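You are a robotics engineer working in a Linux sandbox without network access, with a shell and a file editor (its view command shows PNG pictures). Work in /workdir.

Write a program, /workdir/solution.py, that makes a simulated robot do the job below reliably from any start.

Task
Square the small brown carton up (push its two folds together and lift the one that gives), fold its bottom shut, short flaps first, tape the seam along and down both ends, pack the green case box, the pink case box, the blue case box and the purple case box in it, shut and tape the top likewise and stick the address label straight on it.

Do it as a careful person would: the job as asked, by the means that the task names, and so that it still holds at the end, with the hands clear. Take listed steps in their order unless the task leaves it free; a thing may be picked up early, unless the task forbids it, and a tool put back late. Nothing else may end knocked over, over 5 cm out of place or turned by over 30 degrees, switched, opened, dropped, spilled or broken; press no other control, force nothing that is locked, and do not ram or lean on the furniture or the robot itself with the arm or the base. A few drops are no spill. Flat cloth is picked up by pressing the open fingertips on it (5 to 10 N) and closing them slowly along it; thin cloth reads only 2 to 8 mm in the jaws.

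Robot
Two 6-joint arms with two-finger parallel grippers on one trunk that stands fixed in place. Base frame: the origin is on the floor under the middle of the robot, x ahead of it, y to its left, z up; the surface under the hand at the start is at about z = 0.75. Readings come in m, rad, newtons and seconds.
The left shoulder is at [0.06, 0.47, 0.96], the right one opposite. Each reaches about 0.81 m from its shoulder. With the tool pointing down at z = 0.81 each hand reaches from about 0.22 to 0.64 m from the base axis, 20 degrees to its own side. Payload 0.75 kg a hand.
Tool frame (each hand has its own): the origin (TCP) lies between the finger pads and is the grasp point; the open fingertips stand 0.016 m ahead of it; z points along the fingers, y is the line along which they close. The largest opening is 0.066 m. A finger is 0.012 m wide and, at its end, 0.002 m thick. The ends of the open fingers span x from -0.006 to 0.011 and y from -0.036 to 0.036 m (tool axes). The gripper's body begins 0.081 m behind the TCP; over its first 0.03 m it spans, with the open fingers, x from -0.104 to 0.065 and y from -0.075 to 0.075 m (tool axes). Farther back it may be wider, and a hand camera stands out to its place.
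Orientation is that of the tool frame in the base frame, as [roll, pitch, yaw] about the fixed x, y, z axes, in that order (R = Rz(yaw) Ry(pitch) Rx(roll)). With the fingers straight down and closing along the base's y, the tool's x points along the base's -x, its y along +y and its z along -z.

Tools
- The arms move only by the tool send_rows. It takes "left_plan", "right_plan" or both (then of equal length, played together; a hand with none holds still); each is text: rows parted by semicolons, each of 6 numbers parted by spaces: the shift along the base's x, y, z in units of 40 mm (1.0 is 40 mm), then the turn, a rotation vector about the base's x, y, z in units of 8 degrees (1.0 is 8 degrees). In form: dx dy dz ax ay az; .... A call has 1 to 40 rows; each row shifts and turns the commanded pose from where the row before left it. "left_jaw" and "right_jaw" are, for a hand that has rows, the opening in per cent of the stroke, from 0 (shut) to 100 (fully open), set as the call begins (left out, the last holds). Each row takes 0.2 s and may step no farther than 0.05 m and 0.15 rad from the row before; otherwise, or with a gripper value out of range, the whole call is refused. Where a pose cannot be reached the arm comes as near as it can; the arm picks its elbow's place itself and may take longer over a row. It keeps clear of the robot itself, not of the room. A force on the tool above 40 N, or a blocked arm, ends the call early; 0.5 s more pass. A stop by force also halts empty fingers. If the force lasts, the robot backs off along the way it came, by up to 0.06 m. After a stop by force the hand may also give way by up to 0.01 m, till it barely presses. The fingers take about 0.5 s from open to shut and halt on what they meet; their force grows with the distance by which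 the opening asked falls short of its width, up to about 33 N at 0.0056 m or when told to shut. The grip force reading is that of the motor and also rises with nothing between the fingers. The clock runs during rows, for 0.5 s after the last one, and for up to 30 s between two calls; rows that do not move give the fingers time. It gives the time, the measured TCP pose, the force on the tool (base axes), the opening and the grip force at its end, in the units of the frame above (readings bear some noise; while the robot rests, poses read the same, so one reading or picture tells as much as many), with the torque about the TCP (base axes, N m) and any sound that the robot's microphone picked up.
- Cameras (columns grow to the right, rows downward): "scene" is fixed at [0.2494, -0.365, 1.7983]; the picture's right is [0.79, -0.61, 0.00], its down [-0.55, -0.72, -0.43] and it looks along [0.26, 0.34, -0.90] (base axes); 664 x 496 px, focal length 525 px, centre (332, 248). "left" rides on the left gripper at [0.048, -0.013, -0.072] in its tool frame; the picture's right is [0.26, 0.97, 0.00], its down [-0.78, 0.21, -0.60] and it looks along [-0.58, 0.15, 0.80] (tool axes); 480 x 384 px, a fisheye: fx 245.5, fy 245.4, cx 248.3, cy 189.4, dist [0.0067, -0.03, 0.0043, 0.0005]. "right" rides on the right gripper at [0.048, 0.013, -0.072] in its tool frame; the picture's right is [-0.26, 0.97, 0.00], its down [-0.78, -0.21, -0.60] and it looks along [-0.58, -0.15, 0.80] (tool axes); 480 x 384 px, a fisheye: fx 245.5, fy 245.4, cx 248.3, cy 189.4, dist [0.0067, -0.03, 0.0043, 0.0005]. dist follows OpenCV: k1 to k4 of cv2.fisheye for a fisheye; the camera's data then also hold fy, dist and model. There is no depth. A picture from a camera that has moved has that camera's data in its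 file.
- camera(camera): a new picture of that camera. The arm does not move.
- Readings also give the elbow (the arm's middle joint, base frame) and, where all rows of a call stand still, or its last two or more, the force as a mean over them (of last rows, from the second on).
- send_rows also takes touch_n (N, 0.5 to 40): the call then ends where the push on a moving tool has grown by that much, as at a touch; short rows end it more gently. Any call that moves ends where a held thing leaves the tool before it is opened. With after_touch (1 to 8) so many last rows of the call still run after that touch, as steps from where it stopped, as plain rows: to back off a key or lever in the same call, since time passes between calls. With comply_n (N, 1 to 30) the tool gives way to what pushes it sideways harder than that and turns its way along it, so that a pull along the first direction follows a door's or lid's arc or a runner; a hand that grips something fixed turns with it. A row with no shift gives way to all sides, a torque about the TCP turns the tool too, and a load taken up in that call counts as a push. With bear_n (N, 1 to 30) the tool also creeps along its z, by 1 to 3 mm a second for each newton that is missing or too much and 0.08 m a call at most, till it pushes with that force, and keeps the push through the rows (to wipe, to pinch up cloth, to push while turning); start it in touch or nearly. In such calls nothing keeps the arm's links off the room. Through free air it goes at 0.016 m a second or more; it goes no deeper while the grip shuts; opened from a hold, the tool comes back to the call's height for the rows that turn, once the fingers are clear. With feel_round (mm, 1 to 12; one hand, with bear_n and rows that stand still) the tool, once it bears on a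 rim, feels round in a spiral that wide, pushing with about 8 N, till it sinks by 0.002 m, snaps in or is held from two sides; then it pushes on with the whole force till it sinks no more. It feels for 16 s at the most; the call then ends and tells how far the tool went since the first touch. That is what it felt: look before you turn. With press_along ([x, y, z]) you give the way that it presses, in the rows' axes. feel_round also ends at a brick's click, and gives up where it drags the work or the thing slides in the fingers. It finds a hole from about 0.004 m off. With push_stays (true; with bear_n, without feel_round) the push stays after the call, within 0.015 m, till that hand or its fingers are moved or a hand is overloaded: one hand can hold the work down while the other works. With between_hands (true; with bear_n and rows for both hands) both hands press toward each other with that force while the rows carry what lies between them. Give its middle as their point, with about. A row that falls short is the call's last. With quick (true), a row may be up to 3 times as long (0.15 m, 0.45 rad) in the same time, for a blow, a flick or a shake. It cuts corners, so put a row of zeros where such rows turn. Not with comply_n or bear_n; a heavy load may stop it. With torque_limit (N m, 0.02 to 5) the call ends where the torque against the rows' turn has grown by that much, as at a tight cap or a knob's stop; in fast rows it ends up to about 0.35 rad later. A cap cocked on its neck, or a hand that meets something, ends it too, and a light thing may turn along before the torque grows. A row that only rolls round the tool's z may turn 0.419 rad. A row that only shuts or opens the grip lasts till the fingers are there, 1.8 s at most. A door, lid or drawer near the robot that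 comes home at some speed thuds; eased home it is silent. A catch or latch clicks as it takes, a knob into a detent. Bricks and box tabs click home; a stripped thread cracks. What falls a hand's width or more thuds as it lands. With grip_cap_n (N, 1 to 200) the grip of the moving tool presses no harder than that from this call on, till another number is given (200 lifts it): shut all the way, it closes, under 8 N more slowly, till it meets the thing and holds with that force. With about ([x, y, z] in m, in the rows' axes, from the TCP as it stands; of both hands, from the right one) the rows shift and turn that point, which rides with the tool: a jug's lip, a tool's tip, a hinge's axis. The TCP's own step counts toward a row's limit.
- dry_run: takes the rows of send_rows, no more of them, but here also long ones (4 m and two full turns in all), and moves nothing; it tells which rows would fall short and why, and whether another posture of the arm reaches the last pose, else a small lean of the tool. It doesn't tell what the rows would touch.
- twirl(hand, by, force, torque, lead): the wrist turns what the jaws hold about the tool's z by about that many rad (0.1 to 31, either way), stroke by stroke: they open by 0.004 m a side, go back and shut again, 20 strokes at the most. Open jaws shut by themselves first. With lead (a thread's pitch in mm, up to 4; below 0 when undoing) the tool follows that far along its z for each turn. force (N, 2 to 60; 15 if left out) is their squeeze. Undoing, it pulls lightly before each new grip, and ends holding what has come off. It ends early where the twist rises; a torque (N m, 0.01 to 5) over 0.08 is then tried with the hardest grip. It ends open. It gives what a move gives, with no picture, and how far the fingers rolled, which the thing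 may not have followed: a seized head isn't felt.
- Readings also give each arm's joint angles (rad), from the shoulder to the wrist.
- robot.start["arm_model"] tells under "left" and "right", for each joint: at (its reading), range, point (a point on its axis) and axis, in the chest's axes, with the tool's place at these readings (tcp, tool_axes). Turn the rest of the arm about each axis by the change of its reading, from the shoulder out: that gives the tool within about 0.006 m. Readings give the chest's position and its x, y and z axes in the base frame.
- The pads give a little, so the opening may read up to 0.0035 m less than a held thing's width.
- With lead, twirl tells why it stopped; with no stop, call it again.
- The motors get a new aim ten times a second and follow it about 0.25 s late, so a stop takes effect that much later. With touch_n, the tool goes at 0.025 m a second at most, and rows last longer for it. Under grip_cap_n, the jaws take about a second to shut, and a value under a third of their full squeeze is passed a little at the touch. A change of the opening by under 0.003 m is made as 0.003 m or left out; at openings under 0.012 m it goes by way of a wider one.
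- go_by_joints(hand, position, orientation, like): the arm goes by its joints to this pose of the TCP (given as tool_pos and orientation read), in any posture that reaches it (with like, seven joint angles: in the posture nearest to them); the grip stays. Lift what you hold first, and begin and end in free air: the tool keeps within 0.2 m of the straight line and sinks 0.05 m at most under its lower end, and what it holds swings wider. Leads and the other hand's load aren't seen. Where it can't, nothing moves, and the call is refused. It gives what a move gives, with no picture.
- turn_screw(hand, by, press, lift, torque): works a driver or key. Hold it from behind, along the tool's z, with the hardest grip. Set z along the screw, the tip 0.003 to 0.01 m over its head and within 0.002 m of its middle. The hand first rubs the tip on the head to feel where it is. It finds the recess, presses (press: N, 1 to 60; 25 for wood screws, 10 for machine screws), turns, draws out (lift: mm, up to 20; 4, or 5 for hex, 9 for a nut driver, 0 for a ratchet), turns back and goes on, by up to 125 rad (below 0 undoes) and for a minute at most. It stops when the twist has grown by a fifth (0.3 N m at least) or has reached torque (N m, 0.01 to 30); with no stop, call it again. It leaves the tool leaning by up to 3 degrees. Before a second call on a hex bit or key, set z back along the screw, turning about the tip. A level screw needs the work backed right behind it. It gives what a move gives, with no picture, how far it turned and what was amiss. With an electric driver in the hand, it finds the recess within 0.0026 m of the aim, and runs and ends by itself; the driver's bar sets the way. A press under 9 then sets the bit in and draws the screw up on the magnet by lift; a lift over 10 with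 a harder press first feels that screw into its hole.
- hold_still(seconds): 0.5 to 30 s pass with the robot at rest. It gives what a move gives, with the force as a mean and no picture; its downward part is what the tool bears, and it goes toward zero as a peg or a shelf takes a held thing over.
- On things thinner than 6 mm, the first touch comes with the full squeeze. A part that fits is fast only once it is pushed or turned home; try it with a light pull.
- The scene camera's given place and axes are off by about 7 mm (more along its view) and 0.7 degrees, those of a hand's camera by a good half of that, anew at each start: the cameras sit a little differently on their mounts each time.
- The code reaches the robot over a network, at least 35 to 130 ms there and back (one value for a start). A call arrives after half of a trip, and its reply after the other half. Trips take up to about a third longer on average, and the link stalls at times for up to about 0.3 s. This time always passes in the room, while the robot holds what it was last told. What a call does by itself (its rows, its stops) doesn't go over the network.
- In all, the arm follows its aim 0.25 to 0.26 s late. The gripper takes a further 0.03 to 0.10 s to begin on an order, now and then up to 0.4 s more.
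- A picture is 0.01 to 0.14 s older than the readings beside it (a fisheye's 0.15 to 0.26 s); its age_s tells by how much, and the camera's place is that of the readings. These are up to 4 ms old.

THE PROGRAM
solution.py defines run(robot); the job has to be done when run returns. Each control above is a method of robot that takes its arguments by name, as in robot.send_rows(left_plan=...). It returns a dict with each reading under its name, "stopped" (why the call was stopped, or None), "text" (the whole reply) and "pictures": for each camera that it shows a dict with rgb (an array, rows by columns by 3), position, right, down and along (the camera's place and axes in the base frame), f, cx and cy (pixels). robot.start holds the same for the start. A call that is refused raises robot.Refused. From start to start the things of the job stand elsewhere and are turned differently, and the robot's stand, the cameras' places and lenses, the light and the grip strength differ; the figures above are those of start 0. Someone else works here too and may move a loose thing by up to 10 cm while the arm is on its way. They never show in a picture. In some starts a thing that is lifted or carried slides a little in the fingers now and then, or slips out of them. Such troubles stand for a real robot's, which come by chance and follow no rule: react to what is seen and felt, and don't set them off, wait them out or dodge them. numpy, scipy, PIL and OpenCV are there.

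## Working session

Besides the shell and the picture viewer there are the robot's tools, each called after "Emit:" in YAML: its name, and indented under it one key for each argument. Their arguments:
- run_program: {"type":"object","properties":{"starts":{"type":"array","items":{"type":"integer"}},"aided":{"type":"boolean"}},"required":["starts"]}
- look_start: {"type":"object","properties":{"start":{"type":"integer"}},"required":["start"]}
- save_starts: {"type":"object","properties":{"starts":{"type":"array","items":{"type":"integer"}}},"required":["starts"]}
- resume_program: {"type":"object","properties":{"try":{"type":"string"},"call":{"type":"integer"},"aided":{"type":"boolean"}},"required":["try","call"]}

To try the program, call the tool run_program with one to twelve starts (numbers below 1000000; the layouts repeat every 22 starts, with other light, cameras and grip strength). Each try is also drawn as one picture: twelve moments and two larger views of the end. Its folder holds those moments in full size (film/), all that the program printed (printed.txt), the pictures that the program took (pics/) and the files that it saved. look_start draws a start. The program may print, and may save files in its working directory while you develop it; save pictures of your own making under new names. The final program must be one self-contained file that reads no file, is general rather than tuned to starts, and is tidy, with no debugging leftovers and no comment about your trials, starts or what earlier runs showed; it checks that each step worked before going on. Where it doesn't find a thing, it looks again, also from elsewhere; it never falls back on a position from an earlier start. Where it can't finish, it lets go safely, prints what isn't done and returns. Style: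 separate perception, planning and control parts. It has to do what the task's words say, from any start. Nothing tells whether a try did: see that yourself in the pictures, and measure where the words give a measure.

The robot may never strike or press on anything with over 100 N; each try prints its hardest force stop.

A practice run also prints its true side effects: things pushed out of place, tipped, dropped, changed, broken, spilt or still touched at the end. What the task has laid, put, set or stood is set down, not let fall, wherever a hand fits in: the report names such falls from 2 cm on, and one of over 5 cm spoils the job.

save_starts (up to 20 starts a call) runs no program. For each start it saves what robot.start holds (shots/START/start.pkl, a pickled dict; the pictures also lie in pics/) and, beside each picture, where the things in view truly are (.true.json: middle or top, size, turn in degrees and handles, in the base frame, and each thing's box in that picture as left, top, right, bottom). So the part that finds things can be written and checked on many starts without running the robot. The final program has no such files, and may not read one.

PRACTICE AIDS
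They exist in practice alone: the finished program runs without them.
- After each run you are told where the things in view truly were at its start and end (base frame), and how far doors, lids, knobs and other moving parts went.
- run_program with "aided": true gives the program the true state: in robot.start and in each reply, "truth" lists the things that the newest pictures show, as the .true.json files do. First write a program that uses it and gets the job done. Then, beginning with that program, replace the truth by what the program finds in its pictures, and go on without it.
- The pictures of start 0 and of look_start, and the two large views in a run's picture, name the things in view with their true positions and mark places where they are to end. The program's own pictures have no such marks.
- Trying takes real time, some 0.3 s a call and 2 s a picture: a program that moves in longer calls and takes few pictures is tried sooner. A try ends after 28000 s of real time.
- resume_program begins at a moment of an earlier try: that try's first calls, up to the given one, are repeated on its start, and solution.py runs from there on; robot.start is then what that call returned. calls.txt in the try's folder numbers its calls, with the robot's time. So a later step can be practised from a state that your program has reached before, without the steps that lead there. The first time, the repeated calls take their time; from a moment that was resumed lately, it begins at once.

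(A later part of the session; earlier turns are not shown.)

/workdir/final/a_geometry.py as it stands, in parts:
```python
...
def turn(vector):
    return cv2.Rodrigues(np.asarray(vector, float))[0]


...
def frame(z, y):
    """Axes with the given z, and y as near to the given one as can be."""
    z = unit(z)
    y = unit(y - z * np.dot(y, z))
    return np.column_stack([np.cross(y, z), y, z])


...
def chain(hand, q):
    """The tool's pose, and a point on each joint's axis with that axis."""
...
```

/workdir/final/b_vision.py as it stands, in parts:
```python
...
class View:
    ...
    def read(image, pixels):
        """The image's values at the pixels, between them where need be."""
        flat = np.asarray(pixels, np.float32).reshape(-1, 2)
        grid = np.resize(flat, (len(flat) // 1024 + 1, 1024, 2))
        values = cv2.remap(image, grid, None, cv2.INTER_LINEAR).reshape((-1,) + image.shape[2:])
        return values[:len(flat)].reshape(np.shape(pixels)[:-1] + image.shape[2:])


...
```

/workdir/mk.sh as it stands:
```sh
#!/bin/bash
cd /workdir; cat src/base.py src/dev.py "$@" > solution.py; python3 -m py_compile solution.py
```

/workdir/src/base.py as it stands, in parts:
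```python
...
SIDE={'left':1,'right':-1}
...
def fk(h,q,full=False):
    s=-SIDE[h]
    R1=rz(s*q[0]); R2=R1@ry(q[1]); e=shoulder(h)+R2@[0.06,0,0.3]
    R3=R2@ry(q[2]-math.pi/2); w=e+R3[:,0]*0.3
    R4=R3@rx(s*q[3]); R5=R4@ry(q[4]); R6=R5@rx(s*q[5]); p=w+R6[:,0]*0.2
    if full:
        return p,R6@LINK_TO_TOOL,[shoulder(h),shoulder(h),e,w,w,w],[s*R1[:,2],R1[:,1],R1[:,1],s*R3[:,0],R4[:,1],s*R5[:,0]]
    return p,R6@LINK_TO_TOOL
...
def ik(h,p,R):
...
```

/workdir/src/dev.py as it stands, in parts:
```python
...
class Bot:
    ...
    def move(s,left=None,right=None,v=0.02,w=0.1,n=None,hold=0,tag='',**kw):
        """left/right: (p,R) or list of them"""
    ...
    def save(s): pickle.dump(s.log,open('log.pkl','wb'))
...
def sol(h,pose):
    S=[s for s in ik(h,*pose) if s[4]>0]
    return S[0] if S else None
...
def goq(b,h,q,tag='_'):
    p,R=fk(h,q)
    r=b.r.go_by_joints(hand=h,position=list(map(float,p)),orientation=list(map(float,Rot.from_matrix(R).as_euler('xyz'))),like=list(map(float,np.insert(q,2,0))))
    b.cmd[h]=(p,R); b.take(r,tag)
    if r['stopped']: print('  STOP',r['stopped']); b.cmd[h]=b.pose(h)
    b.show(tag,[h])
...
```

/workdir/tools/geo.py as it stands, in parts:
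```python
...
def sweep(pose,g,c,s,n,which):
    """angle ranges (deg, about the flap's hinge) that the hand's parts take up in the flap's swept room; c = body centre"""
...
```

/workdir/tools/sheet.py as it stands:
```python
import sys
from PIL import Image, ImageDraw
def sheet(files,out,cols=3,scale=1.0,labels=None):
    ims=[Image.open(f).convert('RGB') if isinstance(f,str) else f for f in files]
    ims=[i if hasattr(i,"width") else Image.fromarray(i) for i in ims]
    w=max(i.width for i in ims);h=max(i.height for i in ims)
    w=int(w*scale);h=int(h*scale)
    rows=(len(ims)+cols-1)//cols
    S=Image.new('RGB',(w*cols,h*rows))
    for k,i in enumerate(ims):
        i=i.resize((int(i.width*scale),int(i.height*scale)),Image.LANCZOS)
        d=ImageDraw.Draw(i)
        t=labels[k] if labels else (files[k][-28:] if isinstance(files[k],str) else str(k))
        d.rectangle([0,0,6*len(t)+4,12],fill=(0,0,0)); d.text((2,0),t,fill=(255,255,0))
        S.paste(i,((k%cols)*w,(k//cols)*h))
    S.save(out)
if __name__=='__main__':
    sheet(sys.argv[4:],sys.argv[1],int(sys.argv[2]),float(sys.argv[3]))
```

```bash
cd /workdir; cat > tools/calmodel.py <<'E'
exec(open('tools/F.py').read())
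D=pickle.load(open('view/cal.pkl','rb'))
def parts(h,r):
    (p,R),P,A=chain(h,r['q']); cam=r['cam'][0]
    J=np.array([np.r_[a,np.cross(a,cam-o)] for o,a in zip(P,A)]).T
    M=np.zeros((6,6)); M[:3,:3]=R; M[3:,3:]=R
    # gravity torques: masses
    el,wr=P[2],P[3]
    ms=[(0.8,(P[1]+el)/2+0.2*(el-P[1]),2),(0.75,(el+wr)/2,3),(0.75,wr+R[:,2]*0.085+R[:,0]*-0.008,6)]
    tq=np.array([sum(np.dot(np.cross(c-P[j],-Z*9.81*m),A[j]) for m,c,n in ms if j<n) for j in range(6)])
    return J,M,tq
for (s,h),rows in D.items():
    print('==',s,h, 'fk vs read',np.round(np.mean([fk(h,r['q'])[0]-r['p'] for r in rows],0)*1e3,1),np.round(np.std([fk(h,r['q'])[0]-r['p'] for r in rows],0)*1e3,1))
    for name in ('none','mountrot','joints','joints+mount','+sag','+play','+both'):
        A=[];b=[];Wt=[];raw=[]
        for r in rows:
            J,M,tq=parts(h,r); sg=np.tanh(tq/np.array([1,.1,.1,.03,.03,.01]))
            cols={'none':[J*0],'mountrot':[M[:,:3]],'joints':[J],'joints+mount':[J,M],'+sag':[J,M,J*tq],'+play':[J,M,J*sg],'+both':[J,M,J*tq,J*sg]}[name]
            a=np.hstack(cols); C=r['cov']+np.diag([.002,.002,.002,.0005,.0005,.0005])**2; Li=np.linalg.inv(np.linalg.cholesky(C))
            A.append(Li@a); b.append(Li@r['fix']); raw.append((a,r))
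        A=np.vstack(A); b=np.concatenate(b); n=A.shape[1]
        pr=np.r_[np.full(6,.05),np.full(3,.008),np.full(3,.003),np.full(12,.05)][:n] if name!='mountrot' else np.full(3,.1)
        x=np.linalg.solve(A.T@A+np.diag(pr**-2),A.T@b)
        res=np.array([r['fix']-a@x for a,r in raw])
        tip=np.array([e[3:]+np.cross(e[:3],r['p']-r['cam'][0]) for e,(a,r) in zip(res,raw)])
        print('%-13s chi %.1f rot %s tip %s'%(name,np.sqrt(np.mean((A@x-b)**2)),np.round(np.degrees(np.sqrt((res[:,:3]**2).mean(0))),2),np.round(np.sqrt((tip**2).mean(0))*1e3,1)), np.round(np.degrees(x),1) if name in('joints+mount','+sag','+play','+both') else '')
E
python3 tools/calmodel.py
```

```text
== 1 left fk vs read [ 0.5 -0.3 -0.1] [0.3 0.3 0.3]
none          chi 20.0 rot [3.67 1.46 5.04] tip [ 7.3 11.5  5.9] 
mountrot      chi 14.3 rot [3.21 1.71 1.76] tip [ 7.5 12.   5.9] 
joints        chi 3.3 rot [0.41 0.44 0.2 ] tip [4.8 3.7 3.8] 
joints+mount  chi 1.8 rot [0.33 0.51 0.18] tip [3.  1.6 2.5] [-1.1 -0.8  1.2  3.6 -2.4  1.9  0.1 -0.  -0.2 -0.3  0.  -0.3]
+sag          chi 1.5 rot [0.31 0.58 0.15] tip [2.7 1.6 2.3] [-1.3 -1.6  1.6  4.  -2.3  1.8  0.  -0.  -0.2 -0.3  0.  -0.2  0.   0.1 -0.1  1.1 -0.   5.1]
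+play         chi 1.7 rot [0.3  0.49 0.14] tip [2.8 1.6 2.6] [-1.2 -0.4  0.6  3.9 -2.3  1.9  0.  -0.  -0.2 -0.3  0.  -0.3  0.  -0.4  0.6  0.4 -0.   0.2]
+both         chi 1.5 rot [0.29 0.58 0.14] tip [2.7 1.6 2.3] [-1.3 -0.8  0.8  4.  -2.3  1.8 -0.  -0.  -0.2 -0.3  0.1 -0.2  0.   0.1 -0.1  0.7  0.2  3.5  0.  -0.8  0.8  0.2 -0.1  0.1]
== 1 right fk vs read [ 0.4  0.2 -0.4] [0.3 0.2 0.3]
none          chi 8.7 rot [1.8  1.64 1.63] tip [2.8 2.1 2.6] 
mountrot      chi 5.1 rot [1.55 0.79 0.62] tip [3.3 2.3 2.8] 
joints        chi 1.9 rot [0.54 0.69 0.25] tip [3.3 3.1 3.1] 
joints+mount  chi 1.2 rot [0.34 0.36 0.17] tip [2.4 2.2 2.1] [-0.8  0.2 -0.3  1.7  0.9  1.2  0.4  0.3  0.1 -0.1 -0.1  0.2]
+sag          chi 1.2 rot [0.35 0.36 0.17] tip [2.5 2.2 2. ] [-0.8  0.3 -0.4  1.7  1.   1.2  0.4  0.3  0.1 -0.1 -0.   0.2  0.  -0.   0.   0.1 -0.1  0.8]
+play         chi 1.2 rot [0.34 0.36 0.17] tip [2.4 2.2 2.1] [-0.8  0.1 -0.2  1.7  1.   1.2  0.4  0.3  0.1 -0.1 -0.1  0.2  0.   0.1 -0.2  0.   0.   0. ]
+both         chi 1.2 rot [0.35 0.37 0.17] tip [2.5 2.3 2. ] [-0.8  0.2 -0.2  1.7  1.   1.2  0.4  0.3  0.1 -0.1 -0.   0.2  0.  -0.   0.   0.2 -0.2  0.7  0.   0.2 -0.2 -0.   0.   0. ]
== 7 left fk vs read [ 0.5 -0.3 -0.1] [0.3 0.3 0.4]
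none          chi 9.3 rot [1.03 1.29 2.08] tip [4.8 4.3 3.2] 
mountrot      chi 4.1 rot [0.58 0.84 0.58] tip [4.  3.4 2.5] 
joints        chi 4.1 rot [0.28 0.44 0.17] tip [4.7 4.1 2.2] 
joints+mount  chi 1.1 rot [0.12 0.31 0.09] tip [1.5 1.  1.4] [-0.5  0.3 -0.1  0.9  0.6 -3.2 -0.3  0.4  0.1  0.3 -0.1  0.1]
+sag          chi 1.0 rot [0.13 0.28 0.08] tip [1.3 1.  1.3] [-0.4  0.7 -0.1  0.8  0.6 -3.1 -0.3  0.3  0.1  0.3 -0.1  0.1  0.  -0.1 -0.  -0.5 -0.   1.2]
+play         chi 1.1 rot [0.12 0.3  0.08] tip [1.4 1.  1.4] [-0.5  0.2 -0.   0.9  0.6 -3.2 -0.3  0.4  0.1  0.3 -0.1  0.1  0.   0.2 -0.  -0.1  0.   0.1]
+both         chi 1.0 rot [0.13 0.27 0.08] tip [1.3 1.  1.3] [-0.4  0.3 -0.1  0.8  0.6 -3.1 -0.3  0.3  0.1  0.3 -0.1  0.1  0.  -0.  -0.  -0.7 -0.2  0.6  0.   0.3 -0.1  0.   0.   0. ]
== 7 right fk vs read [ 0.4  0.2 -0.2] [0.3 0.3 0.3]
none          chi 13.1 rot [2.87 1.91 2.05] tip [7.7 4.1 7.6] 
mountrot      chi 9.8 rot [2.57 1.36 0.98] tip [7.5 3.3 6.6] 
joints        chi 2.5 rot [0.45 0.77 0.31] tip [4.8 2.3 4.1] 
joints+mount  chi 1.7 rot [0.37 0.61 0.27] tip [4.5 2.1 3.2] [ 1.1 -0.3  0.5 -3.4 -0.3  3.7 -0.   0.4  0.2  0.  -0.1  0.1]
+sag          chi 1.7 rot [0.38 0.59 0.25] tip [4.3 2.2 3.1] [ 1.1 -0.6  0.7 -3.2 -0.3  3.7 -0.   0.5  0.2  0.  -0.1  0.1  0.   0.  -0.1  0.6  0.5  1.6]
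+play         chi 1.7 rot [0.37 0.59 0.25] tip [4.4 2.2 3.1] [ 1.1 -0.5  0.2 -3.3 -0.3  3.7 -0.   0.4  0.2  0.  -0.1  0.1  0.   0.   0.2  0.1  0.1  0. ]
+both         chi 1.7 rot [0.38 0.59 0.25] tip [4.3 2.2 3.1] [ 1.1 -0.6  0.4 -3.3 -0.3  3.7 -0.   0.5  0.2  0.  -0.1  0.1  0.   0.  -0.1  0.5  0.4  1.8  0.   0.1  0.4  0.   0.  -0. ]
```

```bash
cd /workdir; cat > tools/restfit.py <<'E'
exec(open('tools/F.py').read())
import matplotlib
E
cat > tools/restfit.py <<'E'
exec(open('tools/F.py').read())
def grav(h,q):
    (p,R),P,A=chain(h,q); el,wr=P[2],P[3]
    ms=[(0.8,(P[1]+el)/2+0.2*(el-P[1]),2),(0.75,(el+wr)/2,3),(0.75,wr+R[:,2]*0.085+R[:,0]*-0.008,6)]
    return np.array([sum(np.dot(np.cross(c-P[j],-Z*9.81*m),A[j]) for m,c,n in ms if j<n) for j in range(6)])
img=np.full((4*200,6*260,3),255,np.uint8); row=0
for s in (1,7):
    L=pickle.load(open(f'runs/013_start{s}/log.pkl','rb'))
    for h in HANDS:
        Q=[];C=[]
        for t,r,c in L:
            if t not in('_','start') : continue
            q=np.delete(r[h+'_joint angles'],2); S=ik(h,c[h])
            if not S: Q.append(q); C.append(q*np.nan); continue
            Q.append(q); C.append(min(S,key=lambda x:np.abs(x-q).sum()))
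        Q=np.array(Q);C=np.array(C); E=(Q-C)[1:]; dC=np.diff(C,axis=0); G=np.array([grav(h,q) for q in Q[1:]]); dQ=np.diff(Q,axis=0)
        o=''
        for j in range(6):
            m=(np.abs(dQ[:,j])>0.004)&np.isfinite(E[:,j])&np.isfinite(dC[:,j]); A=np.c_[np.ones(m.sum()),-np.sign(dQ[m,j]),G[m,j],-np.sign(dQ[m,j])*np.abs(G[m,j])]
            x=np.linalg.lstsq(A,E[m,j],rcond=1e-3)[0]; o+=' | %s r%.1f'%(np.round(x*1e3,1),np.std(A@x-E[m,j])*1e3)
            for d,e in zip(dQ[:,j],E[:,j]):
                if np.isfinite(e): cv2.circle(img,(int(j*260+130+np.sign(d)*np.sqrt(abs(d))*120),int(row*200+100-e*2500)),2,(0,0,0),-1)
            cv2.line(img,(j*260,row*200+100),(j*260+255,row*200+100),(255,0,0)); cv2.line(img,(j*260+130,row*200),(j*260+130,row*200+195),(255,0,0))
        print(s,h,o); row+=1
Image.fromarray(img).save('view/a.png')
E
python3 tools/restfit.py
```

```text
1 left  | [7.  2.3 0.  0. ] r6.1 | [-11.8  20.4   4.3  -1.2] r13.8 | [ 78.4  24.7 -30.9  -6.3] r15.6 | [-39.9  13.2 -33.7 -23.6] r28.8 | [ 5.   1.7 62.1  3.9] r18.7 | [  38.3   -3.5 -370.2  273.1] r23.2
1 right  | [-0.9  3.1  0.   0. ] r7.6 | [-26.9  31.2   5.9  -2.3] r13.9 | [131.4 -25.3 -46.3   9.7] r21.6 | [  1.4  17.6  55.1 -45.2] r32.2 | [ 26.3   2.1  83.8 -30.2] r23.9 | [  22.7    8.2 -100.7 -306.6] r33.7
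7 left  | [-4.7  3.1  0.   0. ] r6.3 | [-12.4  10.8   4.5   1.5] r9.0 | [ 57.2  16.1 -18.3  -1.7] r11.6 | [-19.1   3.8 -15.9  -4.5] r35.8 | [ 5.5  5.2 32.6 11.8] r12.7 | [  19.     1.  -406.6  -14.9] r29.4
7 right  | [2.6 1.5 0.  0. ] r7.8 | [-10.   26.1   3.7  -1.5] r18.6 | [108.9 -68.  -40.7  21.2] r28.9 | [-0.  -3.6 54.2 -2. ] r35.6 | [27.4  5.4 86.9 -6.7] r25.3 | [  17.1  -13.4 -185.5  421.4] r36.1
```

View /workdir/view/a.png

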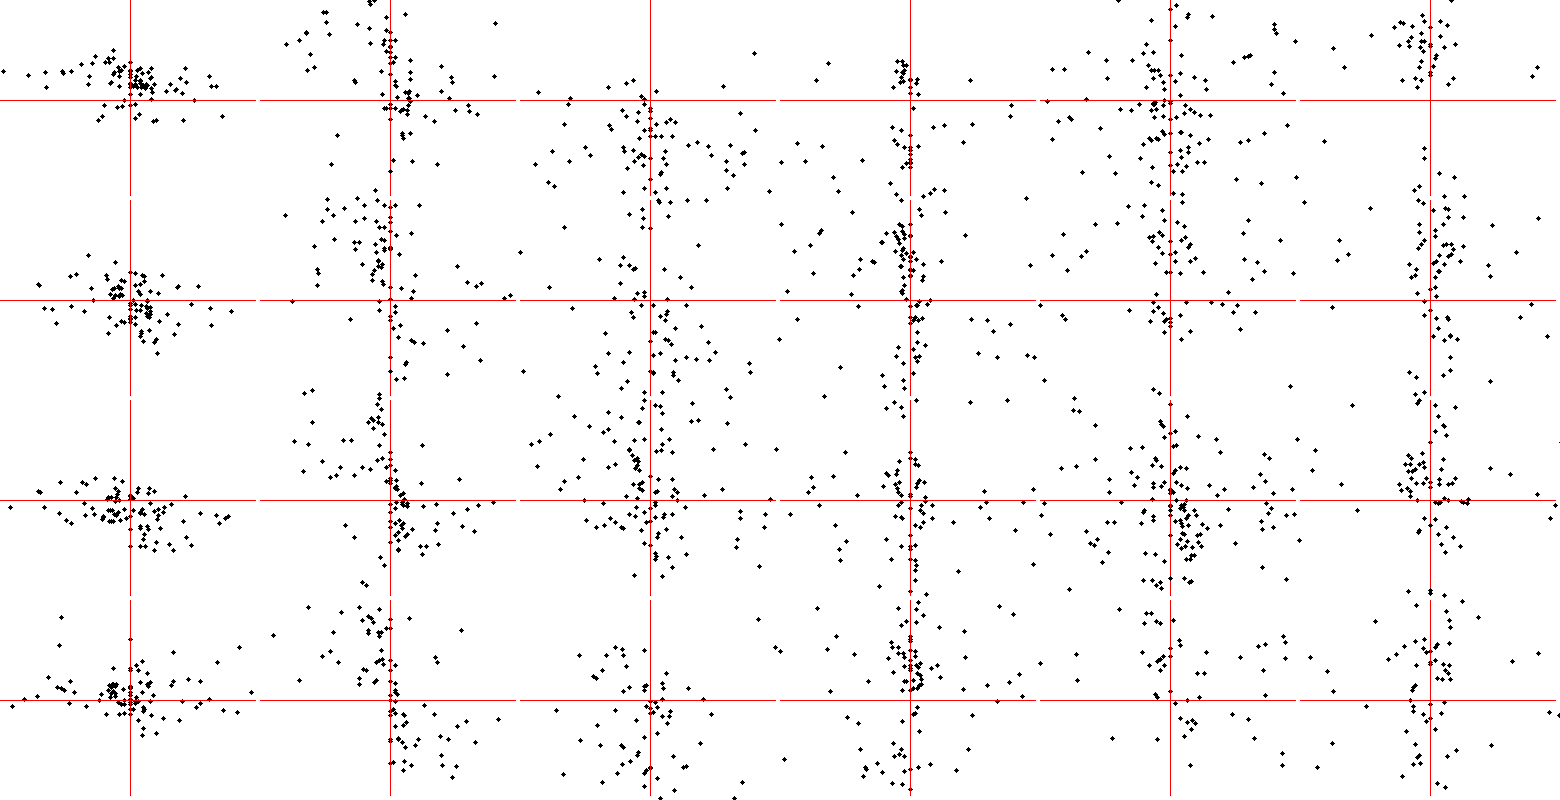

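```bash
cd /workdir; cat > tools/restfit.py <<'E'
exec(open('tools/F.py').read())
from scipy.optimize import least_squares
def grav(h,q):
    (p,R),P,A=chain(h,q); el,wr=P[2],P[3]
    ms=[(0.8,(P[1]+el)/2+0.2*(el-P[1]),2),(0.75,(el+wr)/2,3),(0.75,wr+R[:,2]*0.085+R[:,0]*-0.008,6)]
    return np.array([sum(np.dot(np.cross(c-P[j],-Z*9.81*m),A[j]) for m,c,n in ms if j<n) for j in range(6)])
img=np.full((4*200,6*260,3),255,np.uint8); row=0
for s in (1,7):
    L=pickle.load(open(f'runs/013_start{s}/log.pkl','rb'))
    for h in HANDS:
        Ls=[l for l in L if l[0] in('_','start')]
        Q=np.array([np.delete(r[h+'_joint angles'],2) for t,r,c in Ls]); G=np.array([grav(h,q) for q in Q])
        bias=np.array([fk(h,q)[0]-r[h+'_tool_pos'] for q,(t,r,c) in zip(Q,Ls)])
        def cmd(x): return np.array([min(ik(h,(c[h][0]+x[:3]+b,c[h][1]@turn(x[3:6]))) or [q],key=lambda x:np.abs(x-q).sum()) for (t,r,c),q,b in zip(Ls,Q,bias)])
        def res(x):
            C=cmd(x)+G*x[12:18]; f=np.abs(x[6:12])+np.abs(G)*x[18:24]
            return np.r_[((np.clip(Q[:-1],C[1:]-f[1:],C[1:]+f[1:])-Q[1:])*[2,2,2,1,1,.5]).ravel(),x[12:24]*[1,.02,.02,.02,.02,1,1,.02,.02,.02,.02,1]]
        x=least_squares(res,np.r_[np.zeros(6),np.full(6,.004),np.zeros(12)],loss='soft_l1',f_scale=.005).x
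        print(s,h,'dp',x[:3]*1e3,'dr',np.degrees(x[3:6]),'start ori',Ls[0][1][h+'_orientation'],'\n  f',np.abs(x[6:12])*1e3,'g',x[12:18]*1e3,'fg',x[18:]*1e3,'\n  rms',res(x)[:-12].reshape(-1,6).std(0)/[2,2,2,1,1,.5]*1e3,'G',G.mean(0),G.std(0))
        E=(Q-cmd(x))[1:]; dQ=np.diff(Q,axis=0)
        for j in range(6):
            for d,e in zip(dQ[:,j],E[:,j]): cv2.circle(img,(int(j*260+130+np.sign(d)*np.sqrt(abs(d))*120),int(row*200+100-e*2500)),2,(0,0,0),-1)
            cv2.line(img,(j*260,row*200+100),(j*260+255,row*200+100),(255,0,0)); cv2.line(img,(j*260+130,row*200),(j*260+130,row*200+195),(255,0,0))
        row+=1
Image.fromarray(img).save('view/a.png')
E
python3 tools/restfit.py
```

```text
1 left dp [ 1.4621 -1.6452  1.7947] dr [ 0.0081 -0.04   -0.0057] start ori [3.129, -0.007, -3.142] 
  f [4.0157 4.211  4.1733 4.1357 4.0806 4.0575] g [ 0.      0.7231 -0.789   0.0423  0.0159  0.0009] fg [-0.      1.0171  0.5917  0.0401  0.0181  0.0016] 
  rms [ 5.6664 11.9652 13.38   22.7813 17.1805 20.3475] G [ 0.      5.6364  3.297  -0.2803  0.0082  0.0093] [0.     1.4162 0.2627 0.1622 0.1851 0.0258]
1 right dp [ 1.2119  0.914  10.8983] dr [-0.9653 -0.7057  0.0631] start ori [-3.131, -0.01, -3.14] 
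  f [3.596  5.5401 0.     3.4293 4.9664 5.6786] g [ 0.      2.2996  3.6187 15.3877  8.6865  0.4322] fg [-0.      1.9259  2.8919  1.8521  3.4344 -0.2202] 
  rms [ 4.0642  7.0322 12.6177  6.3208  8.976   8.6459] G [ 0.      5.4662  3.3242 -0.2691  0.0421  0.0082] [0.     1.6308 0.1462 0.1644 0.124  0.0258]
7 left dp [0.2493 1.6054 5.0284] dr [ 0.7174 -0.5355 -0.1349] start ori [3.135, -0.007, 3.141] 
  f [ 3.0622 11.5891  4.7086  0.7722  5.7323  3.9083] g [ 0.      3.5749  2.5155 10.98    5.6853 -0.0208] fg [ 0.      1.4911  1.5714  7.4318 -2.553   0.2029] 
  rms [3.1671 5.5002 7.3292 5.2978 6.2178 5.794 ] G [ 0.      4.8891  3.1794 -0.2725  0.0088  0.0067] [0.     1.521  0.3395 0.1586 0.1963 0.0303]
7 right dp [-1.0877  1.8011 12.7769] dr [-0.9934 -0.6811 -0.1943] start ori [-3.131, -0.007, -3.14] 
  f [2.954  4.9859 0.     3.1749 4.8742 4.4693] g [ 0.      3.0137  4.4422 10.303  -0.0429 -0.5748] fg [-0.      2.5082  2.7667  2.93    0.9388  0.0471] 
  rms [3.5938 8.1905 8.5195 5.2602 5.9986 6.3988] G [ 0.      5.2507  3.3206 -0.213   0.0831  0.0004] [0.     1.7708 0.2462 0.2067 0.1903 0.0324]
```

View /workdir/view/a.png

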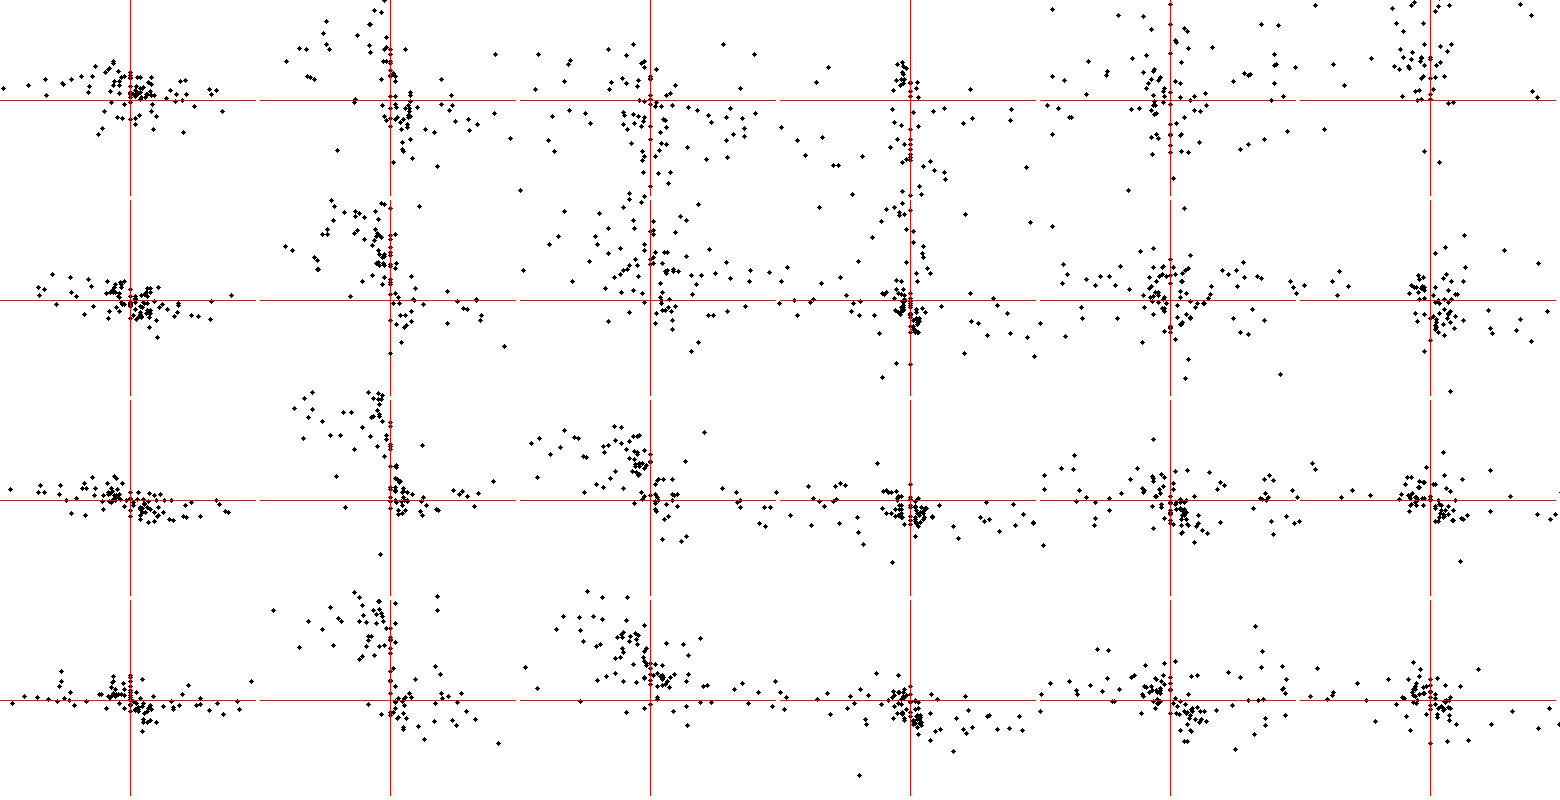

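```bash
cd /workdir; cat > exp/e37.py <<'E'
def run(robot):
    b=Bot(robot); out=[]
    for p,z in (((0.36,0.27,0.98),(0,0,-1)),((0.47,0.09,0.93),(0.3,-0.6,-0.8)),((0.42,0.2,1.0),(0.1,-1,-0.4))):
        q0={}
        for h in SIDE:
            m=np.array([1,SIDE[h],1]); q0[h]=sol(h,(np.array(p)*m,frame(np.array(z)*m,x=[-1,0,0.01] if z[2]<-0.5 else [0,0,-1]))); goq(b,h,q0[h])
        for d in np.r_[0,np.arange(1,9),np.arange(7,-9,-1),np.arange(-7,5)]*0.007:
            r=b.move(tag='_',n=1,**{h:fk(h,q0[h]+d) for h in SIDE})
            out.append({h:(q0[h]+d,b.q(h),r[h+'_contact_force'],r[h+'_moment']) for h in SIDE})
    pickle.dump(out,open('sweep.pkl','wb')); b.save()
E
./mk.sh exp/e37.py; python3 tools/mock.py 013_start1 0 | tail -3
```

```text
(no output)
```

Emit:
run_program:
  starts: [1,7,12]

```text
start 1: the program ran to its end; ended at 99 s after 117 calls; force stops 0; side effects: none; picture: runs/055_start1/film.png
truly, at the start (base frame, m): green case box middle [0.346, 0.102, 0.769], turned -41.0 degrees; small brown carton inside top [0.435, -0.085, 0.838], turned -90.0 degrees; pink case box middle [0.376, 0.24, 0.769], turned 170.0 degrees; blue case box middle [0.487, 0.139, 0.769], turned 90.0 degrees; purple case box middle [0.692, -0.273, 0.769], turned -83.0 degrees; address label middle [0.625, 0.16, 0.825], turned -90.0 degrees; small brown carton back bottom flap middle [0.386, -0.255, 0.762], turned to 0.0 degrees (shut 90.0, open 0.0); small brown carton front bottom flap middle [0.386, -0.085, 0.752], turned to 0.0 degrees (shut 90.0, open 0.0); small brown carton back wall middle [0.48, -0.255, 0.762], turned to 178.0 degrees (shut 90.0, open 0.0); small brown carton left bottom flap middle [0.39, -0.05, 0.759],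 turned to 0.0 degrees (shut 90.0, open 0.0); small brown carton left wall middle [0.48, -0.05, 0.759], turned to 2.0 degrees (shut 90.0, open 0.0); small brown carton back top flap middle [0.574, -0.255, 0.762], turned to 0.0 degrees (shut 90.0, open 0.0); small brown carton front top flap middle [0.574, -0.085, 0.752], turned to 0.0 degrees (shut 90.0, open 0.0); small brown carton left top flap middle [0.57, -0.05, 0.759], turned to 0.0 degrees (shut 90.0, open 0.0); red tape gun middle [0.499, -0.503, 0.779], turned 5.0 degrees; label feeder middle [0.651, 0.16, 0.787], turned -90.0 degrees
truly, at the end (base frame, m): green case box middle [0.346, 0.102, 0.769], turned -41.0 degrees; small brown carton inside top [0.435, -0.085, 0.838], turned -90.0 degrees; pink case box middle [0.376, 0.24, 0.769], turned 170.0 degrees; blue case box middle [0.487, 0.139, 0.769], turned 90.0 degrees; purple case box middle [0.692, -0.273, 0.769], turned -83.0 degrees; address label middle [0.625, 0.16, 0.825], turned -90.0 degrees; small brown carton back bottom flap middle [0.386, -0.255, 0.762], turned to 0.0 degrees (shut 90.0, open 0.0); small brown carton back wall middle [0.48, -0.255, 0.762], turned to 178.0 degrees (shut 90.0, open 0.0); small brown carton front bottom flap middle [0.386, -0.085, 0.752], turned to 0.0 degrees (shut 90.0, open 0.0); small brown carton left bottom flap middle [0.39, -0.05, 0.759], turned to 0.0 degrees (shut 90.0, open 0.0); small brown carton left wall middle [0.48, -0.05, 0.759], turned to 2.0 degrees (shut 90.0, open 0.0); small brown carton back top flap middle [0.574, -0.255, 0.762], turned to 0.0 degrees (shut 90.0, open 0.0); small brown carton front top flap middle [0.574, -0.085, 0.752], turned to 0.0 degrees (shut 90.0, open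 0.0); label feeder middle [0.651, 0.16, 0.787], turned -90.0 degrees; small brown carton left top flap middle [0.57, -0.05, 0.759], turned to 0.0 degrees (shut 90.0, open 0.0); red tape gun middle [0.499, -0.503, 0.779], turned 5.0 degrees
truly, parts that move: small brown carton back bottom flap turns from 90 (shut) to 0 (open) degrees: 0 at the start, 0 to 0 on the way, 0 at the end; small brown carton front bottom flap turns from 90 (shut) to 0 (open) degrees: 0 at the start, 0 to 0 on the way, 0 at the end; small brown carton back wall turns from 90 (shut) to 0 (open) degrees: 178 at the start, 178 to 178 on the way, 178 at the end; small brown carton left bottom flap turns from 90 (shut) to 0 (open) degrees: 0 at the start, 0 to 0 on the way, 0 at the end; small brown carton left wall turns from 90 (shut) to 0 (open) degrees: 2 at the start, 2 to 2 on the way, 2 at the end; small brown carton back top flap turns from 90 (shut) to 0 (open) degrees: 0 at the start, 0 to 0 on the way, 0 at the end; small brown carton front top flap turns from 90 (shut) to 0 (open) degrees: 0 at the start, 0 to 0 on the way, 0 at the end; small brown carton left top flap turns from 90 (shut) to 0 (open) degrees: 0 at the start, 0 to 0 on the way, 0 at the end

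start 7: the program ran to its end; ended at 99 s after 117 calls; force stops 0; side effects: none; picture: runs/055_start7/film.png
truly, at the start (base frame, m): green case box middle [0.406, 0.201, 0.769], turned 83.0 degrees; small brown carton inside top [0.42, 0.017, 0.838], turned -103.0 degrees; pink case box middle [0.347, 0.336, 0.769], turned -52.0 degrees; blue case box middle [0.53, 0.302, 0.769], turned -90.0 degrees; purple case box middle [0.649, -0.229, 0.769], turned 103.0 degrees; address label middle [0.632, 0.248, 0.825], turned -113.0 degrees; small brown carton back bottom flap middle [0.335, -0.139, 0.762], turned to 0.0 degrees (shut 90.0, open 0.0); small brown carton front bottom flap middle [0.372, 0.027, 0.752], turned to 0.0 degrees (shut 90.0, open 0.0); small brown carton back wall middle [0.427, -0.159, 0.762], turned to 178.0 degrees (shut 90.0, open 0.0); small brown carton left bottom flap middle [0.384, 0.061, 0.759], turned to 0.0 degrees (shut 90.0, open 0.0); small brown carton left wall middle [0.472, 0.041, 0.759], turned to 2.0 degrees (shut 90.0, open 0.0); small brown carton back top flap middle [0.519, -0.179, 0.762], turned to 0.0 degrees (shut 90.0, open 0.0); small brown carton front top flap middle [0.556, -0.014, 0.752], turned to 0.0 degrees (shut 90.0, open 0.0); small brown carton left top flap middle [0.559, 0.022, 0.759], turned to 0.0 degrees (shut 90.0, open 0.0); label feeder middle [0.656, 0.237, 0.787], turned -113.0 degrees; red tape gun middle [0.499, -0.403, 0.779], turned 5.0 degrees
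truly, at the end (base frame, m): green case box middle [0.406, 0.201, 0.769], turned 83.0 degrees; small brown carton inside top [0.42, 0.017, 0.838], turned -103.0 degrees; pink case box middle [0.347, 0.336, 0.769], turned -52.0 degrees; blue case box middle [0.53, 0.302, 0.769], turned -90.0 degrees; purple case box middle [0.649, -0.229, 0.769], turned 103.0 degrees; address label middle [0.632, 0.248, 0.825], turned -113.0 degrees; small brown carton back wall middle [0.427, -0.159, 0.762], turned to 178.0 degrees (shut 90.0, open 0.0); small brown carton back bottom flap middle [0.335, -0.139, 0.762], turned to 0.0 degrees (shut 90.0, open 0.0); small brown carton back top flap middle [0.519, -0.179, 0.762], turned to 0.0 degrees (shut 90.0, open 0.0); small brown carton left bottom flap middle [0.384, 0.061, 0.759], turned to 0.0 degrees (shut 90.0, open 0.0); small brown carton left wall middle [0.472, 0.041, 0.759], turned to 2.0 degrees (shut 90.0, open 0.0); small brown carton front bottom flap middle [0.372, 0.027, 0.752], turned to 0.0 degrees (shut 90.0, open 0.0); red tape gun middle [0.499, -0.403, 0.779], turned 5.0 degrees; small brown carton left top flap middle [0.559, 0.022, 0.759], turned to 0.0 degrees (shut 90.0, open 0.0); label feeder middle [0.656, 0.237, 0.787], turned -113.0 degrees; small brown carton front top flap middle [0.556, -0.014, 0.752], turned to 0.0 degrees (shut 90.0, open 0.0)
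truly, parts that move: small brown carton back bottom flap turns from 90 (shut) to 0 (open) degrees: 0 at the start, 0 to 0 on the way, 0 at the end; small brown carton front bottom flap turns from 90 (shut) to 0 (open) degrees: 0 at the start, 0 to 0 on the way, 0 at the end; small brown carton back wall turns from 90 (shut) to 0 (open) degrees: 178 at the start, 178 to 178 on the way, 178 at the end; small brown carton left bottom flap turns from 90 (shut) to 0 (open) degrees: 0 at the start, 0 to 0 on the way, 0 at the end; small brown carton left wall turns from 90 (shut) to 0 (open) degrees: 2 at the start, 2 to 2 on the way, 2 at the end; small brown carton back top flap turns from 90 (shut) to 0 (open) degrees: 0 at the start, 0 to 0 on the way, 0 at the end; small brown carton front top flap turns from 90 (shut) to 0 (open) degrees: 0 at the start, 0 to 0 on the way, 0 at the end; small brown carton left top flap turns from 90 (shut) to 0 (open) degrees: 0 at the start, 0 to 0 on the way, 0 at the end

start 12: the program ran to its end; ended at 101 s after 117 calls; force stops 0; side effects: none; picture: runs/055_start12/film.png
truly, at the start (base frame, m): green case box middle [0.321, 0.163, 0.769], turned 154.0 degrees; small brown carton inside top [0.424, -0.045, 0.838], turned -100.0 degrees; pink case box middle [0.347, 0.341, 0.769], turned 16.0 degrees; blue case box middle [0.507, 0.17, 0.769], turned -122.0 degrees; purple case box middle [0.644, -0.156, 0.769], turned 162.0 degrees; address label middle [0.654, 0.166, 0.825], turned -104.0 degrees; small brown carton front bottom flap middle [0.375, -0.037, 0.752], turned to 0.0 degrees (shut 90.0, open 0.0); small brown carton back bottom flap middle [0.345, -0.204, 0.762], turned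 to 0.0 degrees (shut 90.0, open 0.0); small brown carton left bottom flap middle [0.385, -0.003, 0.759], turned to 0.0 degrees (shut 90.0, open 0.0); small brown carton back wall middle [0.438, -0.22, 0.762], turned to 178.0 degrees (shut 90.0, open 0.0); small brown carton left wall middle [0.474, -0.019, 0.759], turned to 2.0 degrees (shut 90.0, open 0.0); small brown carton front top flap middle [0.56, -0.07, 0.752], turned to 0.0 degrees (shut 90.0, open 0.0); small brown carton left top flap middle [0.562, -0.035, 0.759], turned to 0.0 degrees (shut 90.0, open 0.0); small brown carton back top flap middle [0.53, -0.237, 0.762], turned to 0.0 degrees (shut 90.0, open 0.0); red tape gun middle [0.449, -0.453, 0.779], turned 5.0 degrees; label feeder middle [0.679, 0.159, 0.787], turned -104.0 degrees
truly, at the end (base frame, m): green case box middle [0.321, 0.163, 0.769], turned 154.0 degrees; small brown carton inside top [0.424, -0.045, 0.838], turned -100.0 degrees; pink case box middle [0.347, 0.341, 0.769], turned 16.0 degrees; blue case box middle [0.507, 0.17, 0.769], turned -122.0 degrees; purple case box middle [0.644, -0.156, 0.769], turned 162.0 degrees; address label middle [0.654, 0.166, 0.825], turned -104.0 degrees; small brown carton back wall middle [0.438, -0.22, 0.762], turned to 178.0 degrees (shut 90.0, open 0.0); small brown carton back bottom flap middle [0.345, -0.204, 0.762], turned to 0.0 degrees (shut 90.0, open 0.0); small brown carton back top flap middle [0.53, -0.237, 0.762], turned to 0.0 degrees (shut 90.0, open 0.0); small brown carton front bottom flap middle [0.375, -0.037, 0.752], turned to 0.0 degrees (shut 90.0, open 0.0); small brown carton left wall middle [0.474, -0.019, 0.759], turned to 2.0 degrees (shut 90.0, open 0.0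); small brown carton left bottom flap middle [0.385, -0.003, 0.759], turned to 0.0 degrees (shut 90.0, open 0.0); small brown carton front top flap middle [0.56, -0.07, 0.752], turned to 0.0 degrees (shut 90.0, open 0.0); small brown carton left top flap middle [0.562, -0.035, 0.759], turned to 0.0 degrees (shut 90.0, open 0.0); red tape gun middle [0.449, -0.453, 0.779], turned 5.0 degrees; label feeder middle [0.679, 0.159, 0.787], turned -104.0 degrees
truly, parts that move: small brown carton front bottom flap turns from 90 (shut) to 0 (open) degrees: 0 at the start, 0 to 0 on the way, 0 at the end; small brown carton back bottom flap turns from 90 (shut) to 0 (open) degrees: 0 at the start, 0 to 0 on the way, 0 at the end; small brown carton left bottom flap turns from 90 (shut) to 0 (open) degrees: 0 at the start, 0 to 0 on the way, 0 at the end; small brown carton back wall turns from 90 (shut) to 0 (open) degrees: 178 at the start, 178 to 178 on the way, 178 at the end; small brown carton left wall turns from 90 (shut) to 0 (open) degrees: 2 at the start, 2 to 2 on the way, 2 at the end; small brown carton front top flap turns from 90 (shut) to 0 (open) degrees: 0 at the start, 0 to 0 on the way, 0 at the end; small brown carton left top flap turns from 90 (shut) to 0 (open) degrees: 0 at the start, 0 to 0 on the way, 0 at the end; small brown carton back top flap turns from 90 (shut) to 0 (open) degrees: 0 at the start, 0 to 0 on the way, 0 at the end
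```

```bash
cd /workdir; cat > tools/sweep.py <<'E'
exec(open('tools/F.py').read())
def grav(h,q):
    (p,R),P,A=chain(h,q); el,wr=P[2],P[3]
    ms=[(0.8,(P[1]+el)/2+0.2*(el-P[1]),2),(0.75,(el+wr)/2,3),(0.75,wr+R[:,2]*0.085+R[:,0]*-0.008,6)]
    return np.array([sum(np.dot(np.cross(c-P[j],-Z*9.81*m),A[j]) for m,c,n in ms if j<n) for j in range(6)])
img=np.full((3*260,6*260,3),255,np.uint8)
for row,s in enumerate((1,7,12)):
    O=pickle.load(open(f'runs/055_start{s}/sweep.pkl','rb'))
    for h in HANDS:
        for k in range(3):
            o=O[37*k:37*k+37]; C=np.array([x[h][0] for x in o]); Q=np.array([x[h][1] for x in o]); E=(Q-C)*1e3
            T=[]
            for x in o:
                (p,R),P,A=chain(h,x[h][1]); T.append([np.dot(np.cross(a,p-oo),x[h][2])+np.dot(a,x[h][3]) for oo,a in zip(P,A)])
            T=np.array(T); up=E[-4:].mean(0); dn=E[21:25].mean(0)
            print(s,h[0],k,'mid',np.round((up+dn)/2),'half',np.round((dn-up)/2),'G',np.round(grav(h,C[0])[1:5],2),'K',np.round((T[21:25].mean(0)-T[-4:].mean(0))/(dn-up)*1e3),'Tmid',np.round((T[21:25].mean(0)+T[-4:].mean(0))[1:3]/2,2))
            if h=='right':
              for j in range(6):
                cv2.polylines(img,[np.c_[j*260+130+(C[:,j]-C[0,j])*1800,row*260+130-E[:,j]*2.5].astype(np.int32)],False,[(0,0,0),(0,160,0),(0,0,255)][k])
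                cv2.line(img,(j*260,row*260+130),(j*260+255,row*260+130),(255,0,0))
Image.fromarray(img).save('view/a.png')
E
python3 tools/sweep.py
```

```text
1 l 0 mid [ 1. 19.  4. -1.  0.  1.] half [ 3. 11. 11.  5.  5.  3.] G [4.68 3.25 0.03 0.05] K [ 49. 127. 141.  39. 102.  11.] Tmid [ 0.27 -0.02]
1 l 1 mid [-0. 23.  5. -1.  4.  1.] half [ 3. 19.  9.  2.  5. -0.] G [ 6.83  3.38 -0.12  0.3 ] K [ 143.  124.  215.  -68.  148. -107.] Tmid [0.6  0.18]
1 l 2 mid [-0. 21.  5. -5. -1. -4.] half [ 3. 17.  9.  4.  2.  2.] G [ 5.07  2.91 -0.46 -0.3 ] K [ 124.  107.  187. -171.   45.   18.] Tmid [0.37 0.26]
1 r 0 mid [-2. 17.  7.  1. -1. -2.] half [ 1. 17.  6.  2.  4.  2.] G [4.68 3.25 0.03 0.05] K [135.  75. 197.  70.  75.  12.] Tmid [ 0.22 -0.03]
1 r 1 mid [-1. 24.  5. -3.  3.  0.] half [ 1. 18.  5.  0.  7.  3.] G [ 6.83  3.38 -0.12  0.3 ] K [  229.   115.   330. -1100.    97.     9.] Tmid [0.53 0.16]
1 r 2 mid [-0. 22.  1. -8. -0.  0.] half [ 2. 17.  9.  2.  3.  0.] G [ 5.07  2.91 -0.46 -0.3 ] K [ 129.  103.  172. -267.   -9.   53.] Tmid [0.42 0.23]
7 l 0 mid [-1. 19.  6.  1.  0. -3.] half [ 4. 18.  8.  2.  5.  4.] G [4.68 3.25 0.03 0.05] K [ 83.  81. 142. 131.  53.   8.] Tmid [0.39 0.08]
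7 l 1 mid [-0. 27.  3. -2.  3.  0.] half [ 2. 22.  7.  3.  5. -1.] G [ 6.83  3.38 -0.12  0.3 ] K [ 75. 101. 203. -40.  96. -17.] Tmid [0.54 0.32]
7 l 2 mid [  1.  21.   2. -10.  -1.   4.] half [ 3. 18.  8.  1.  5.  5.] G [ 5.07  2.91 -0.46 -0.3 ] K [  42.  108.  207. -728.  -19.   10.] Tmid [0.39 0.16]
7 r 0 mid [-1. 20.  4.  2.  0. -3.] half [ 4. 16.  8.  3.  4.  4.] G [4.68 3.25 0.03 0.05] K [ 62.  92. 153.  77.  66.  10.] Tmid [0.43 0.13]
7 r 1 mid [-0. 26.  5. -1.  3. -1.] half [ 3. 20.  7.  0.  5.  2.] G [ 6.83  3.38 -0.12  0.3 ] K [   64.   120.   231. -1276.   104.     8.] Tmid [0.45 0.01]
7 r 2 mid [ 2. 20.  4. -5. -3.  0.] half [ 2. 19.  7.  3.  6.  3.] G [ 5.07  2.91 -0.46 -0.3 ] K [ 202.   99.  251. -236.    7.   15.] Tmid [0.44 0.1 ]
12 l 0 mid [ 0. 18.  7.  2. -1.  0.] half [ 2. 18.  6.  3.  6.  3.] G [4.68 3.25 0.03 0.05] K [ 63.  86. 210.  51.  35.   9.] Tmid [0.48 0.21]
12 l 1 mid [-1. 26.  6. -1.  3.  1.] half [ 2. 21.  7.  2.  3. -1.] G [ 6.83  3.38 -0.12  0.3 ] K [106.  96. 231. -72. 162.   0.] Tmid [0.64 0.28]
12 l 2 mid [-0. 20.  5. -8. -1. -1.] half [ 3. 18.  8.  4.  5.  2.] G [ 5.07  2.91 -0.46 -0.3 ] K [ 121.   98.  222. -145.   15.   19.] Tmid [0.5  0.27]
12 r 0 mid [ 0. 21.  2. -0.  2. -0.] half [ 3. 18.  6.  3.  5.  3.] G [4.68 3.25 0.03 0.05] K [ 72.  78. 168.  58.  18.  11.] Tmid [ 0.34 -0.07]
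12 r 1 mid [-1. 25.  8.  1.  1. -4.] half [ 4. 21.  6. -1.  6.  5.] G [ 6.83  3.38 -0.12  0.3 ] K [ 65. 116. 338. 110. 117.   6.] Tmid [0.47 0.08]
12 r 2 mid [ 1. 19.  5. -7. -2.  1.] half [ 2. 17.  9.  2.  6.  3.] G [ 5.07  2.91 -0.46 -0.3 ] K [ 207.  110.  189. -277.   -9.   17.] Tmid [0.48 0.23]
```

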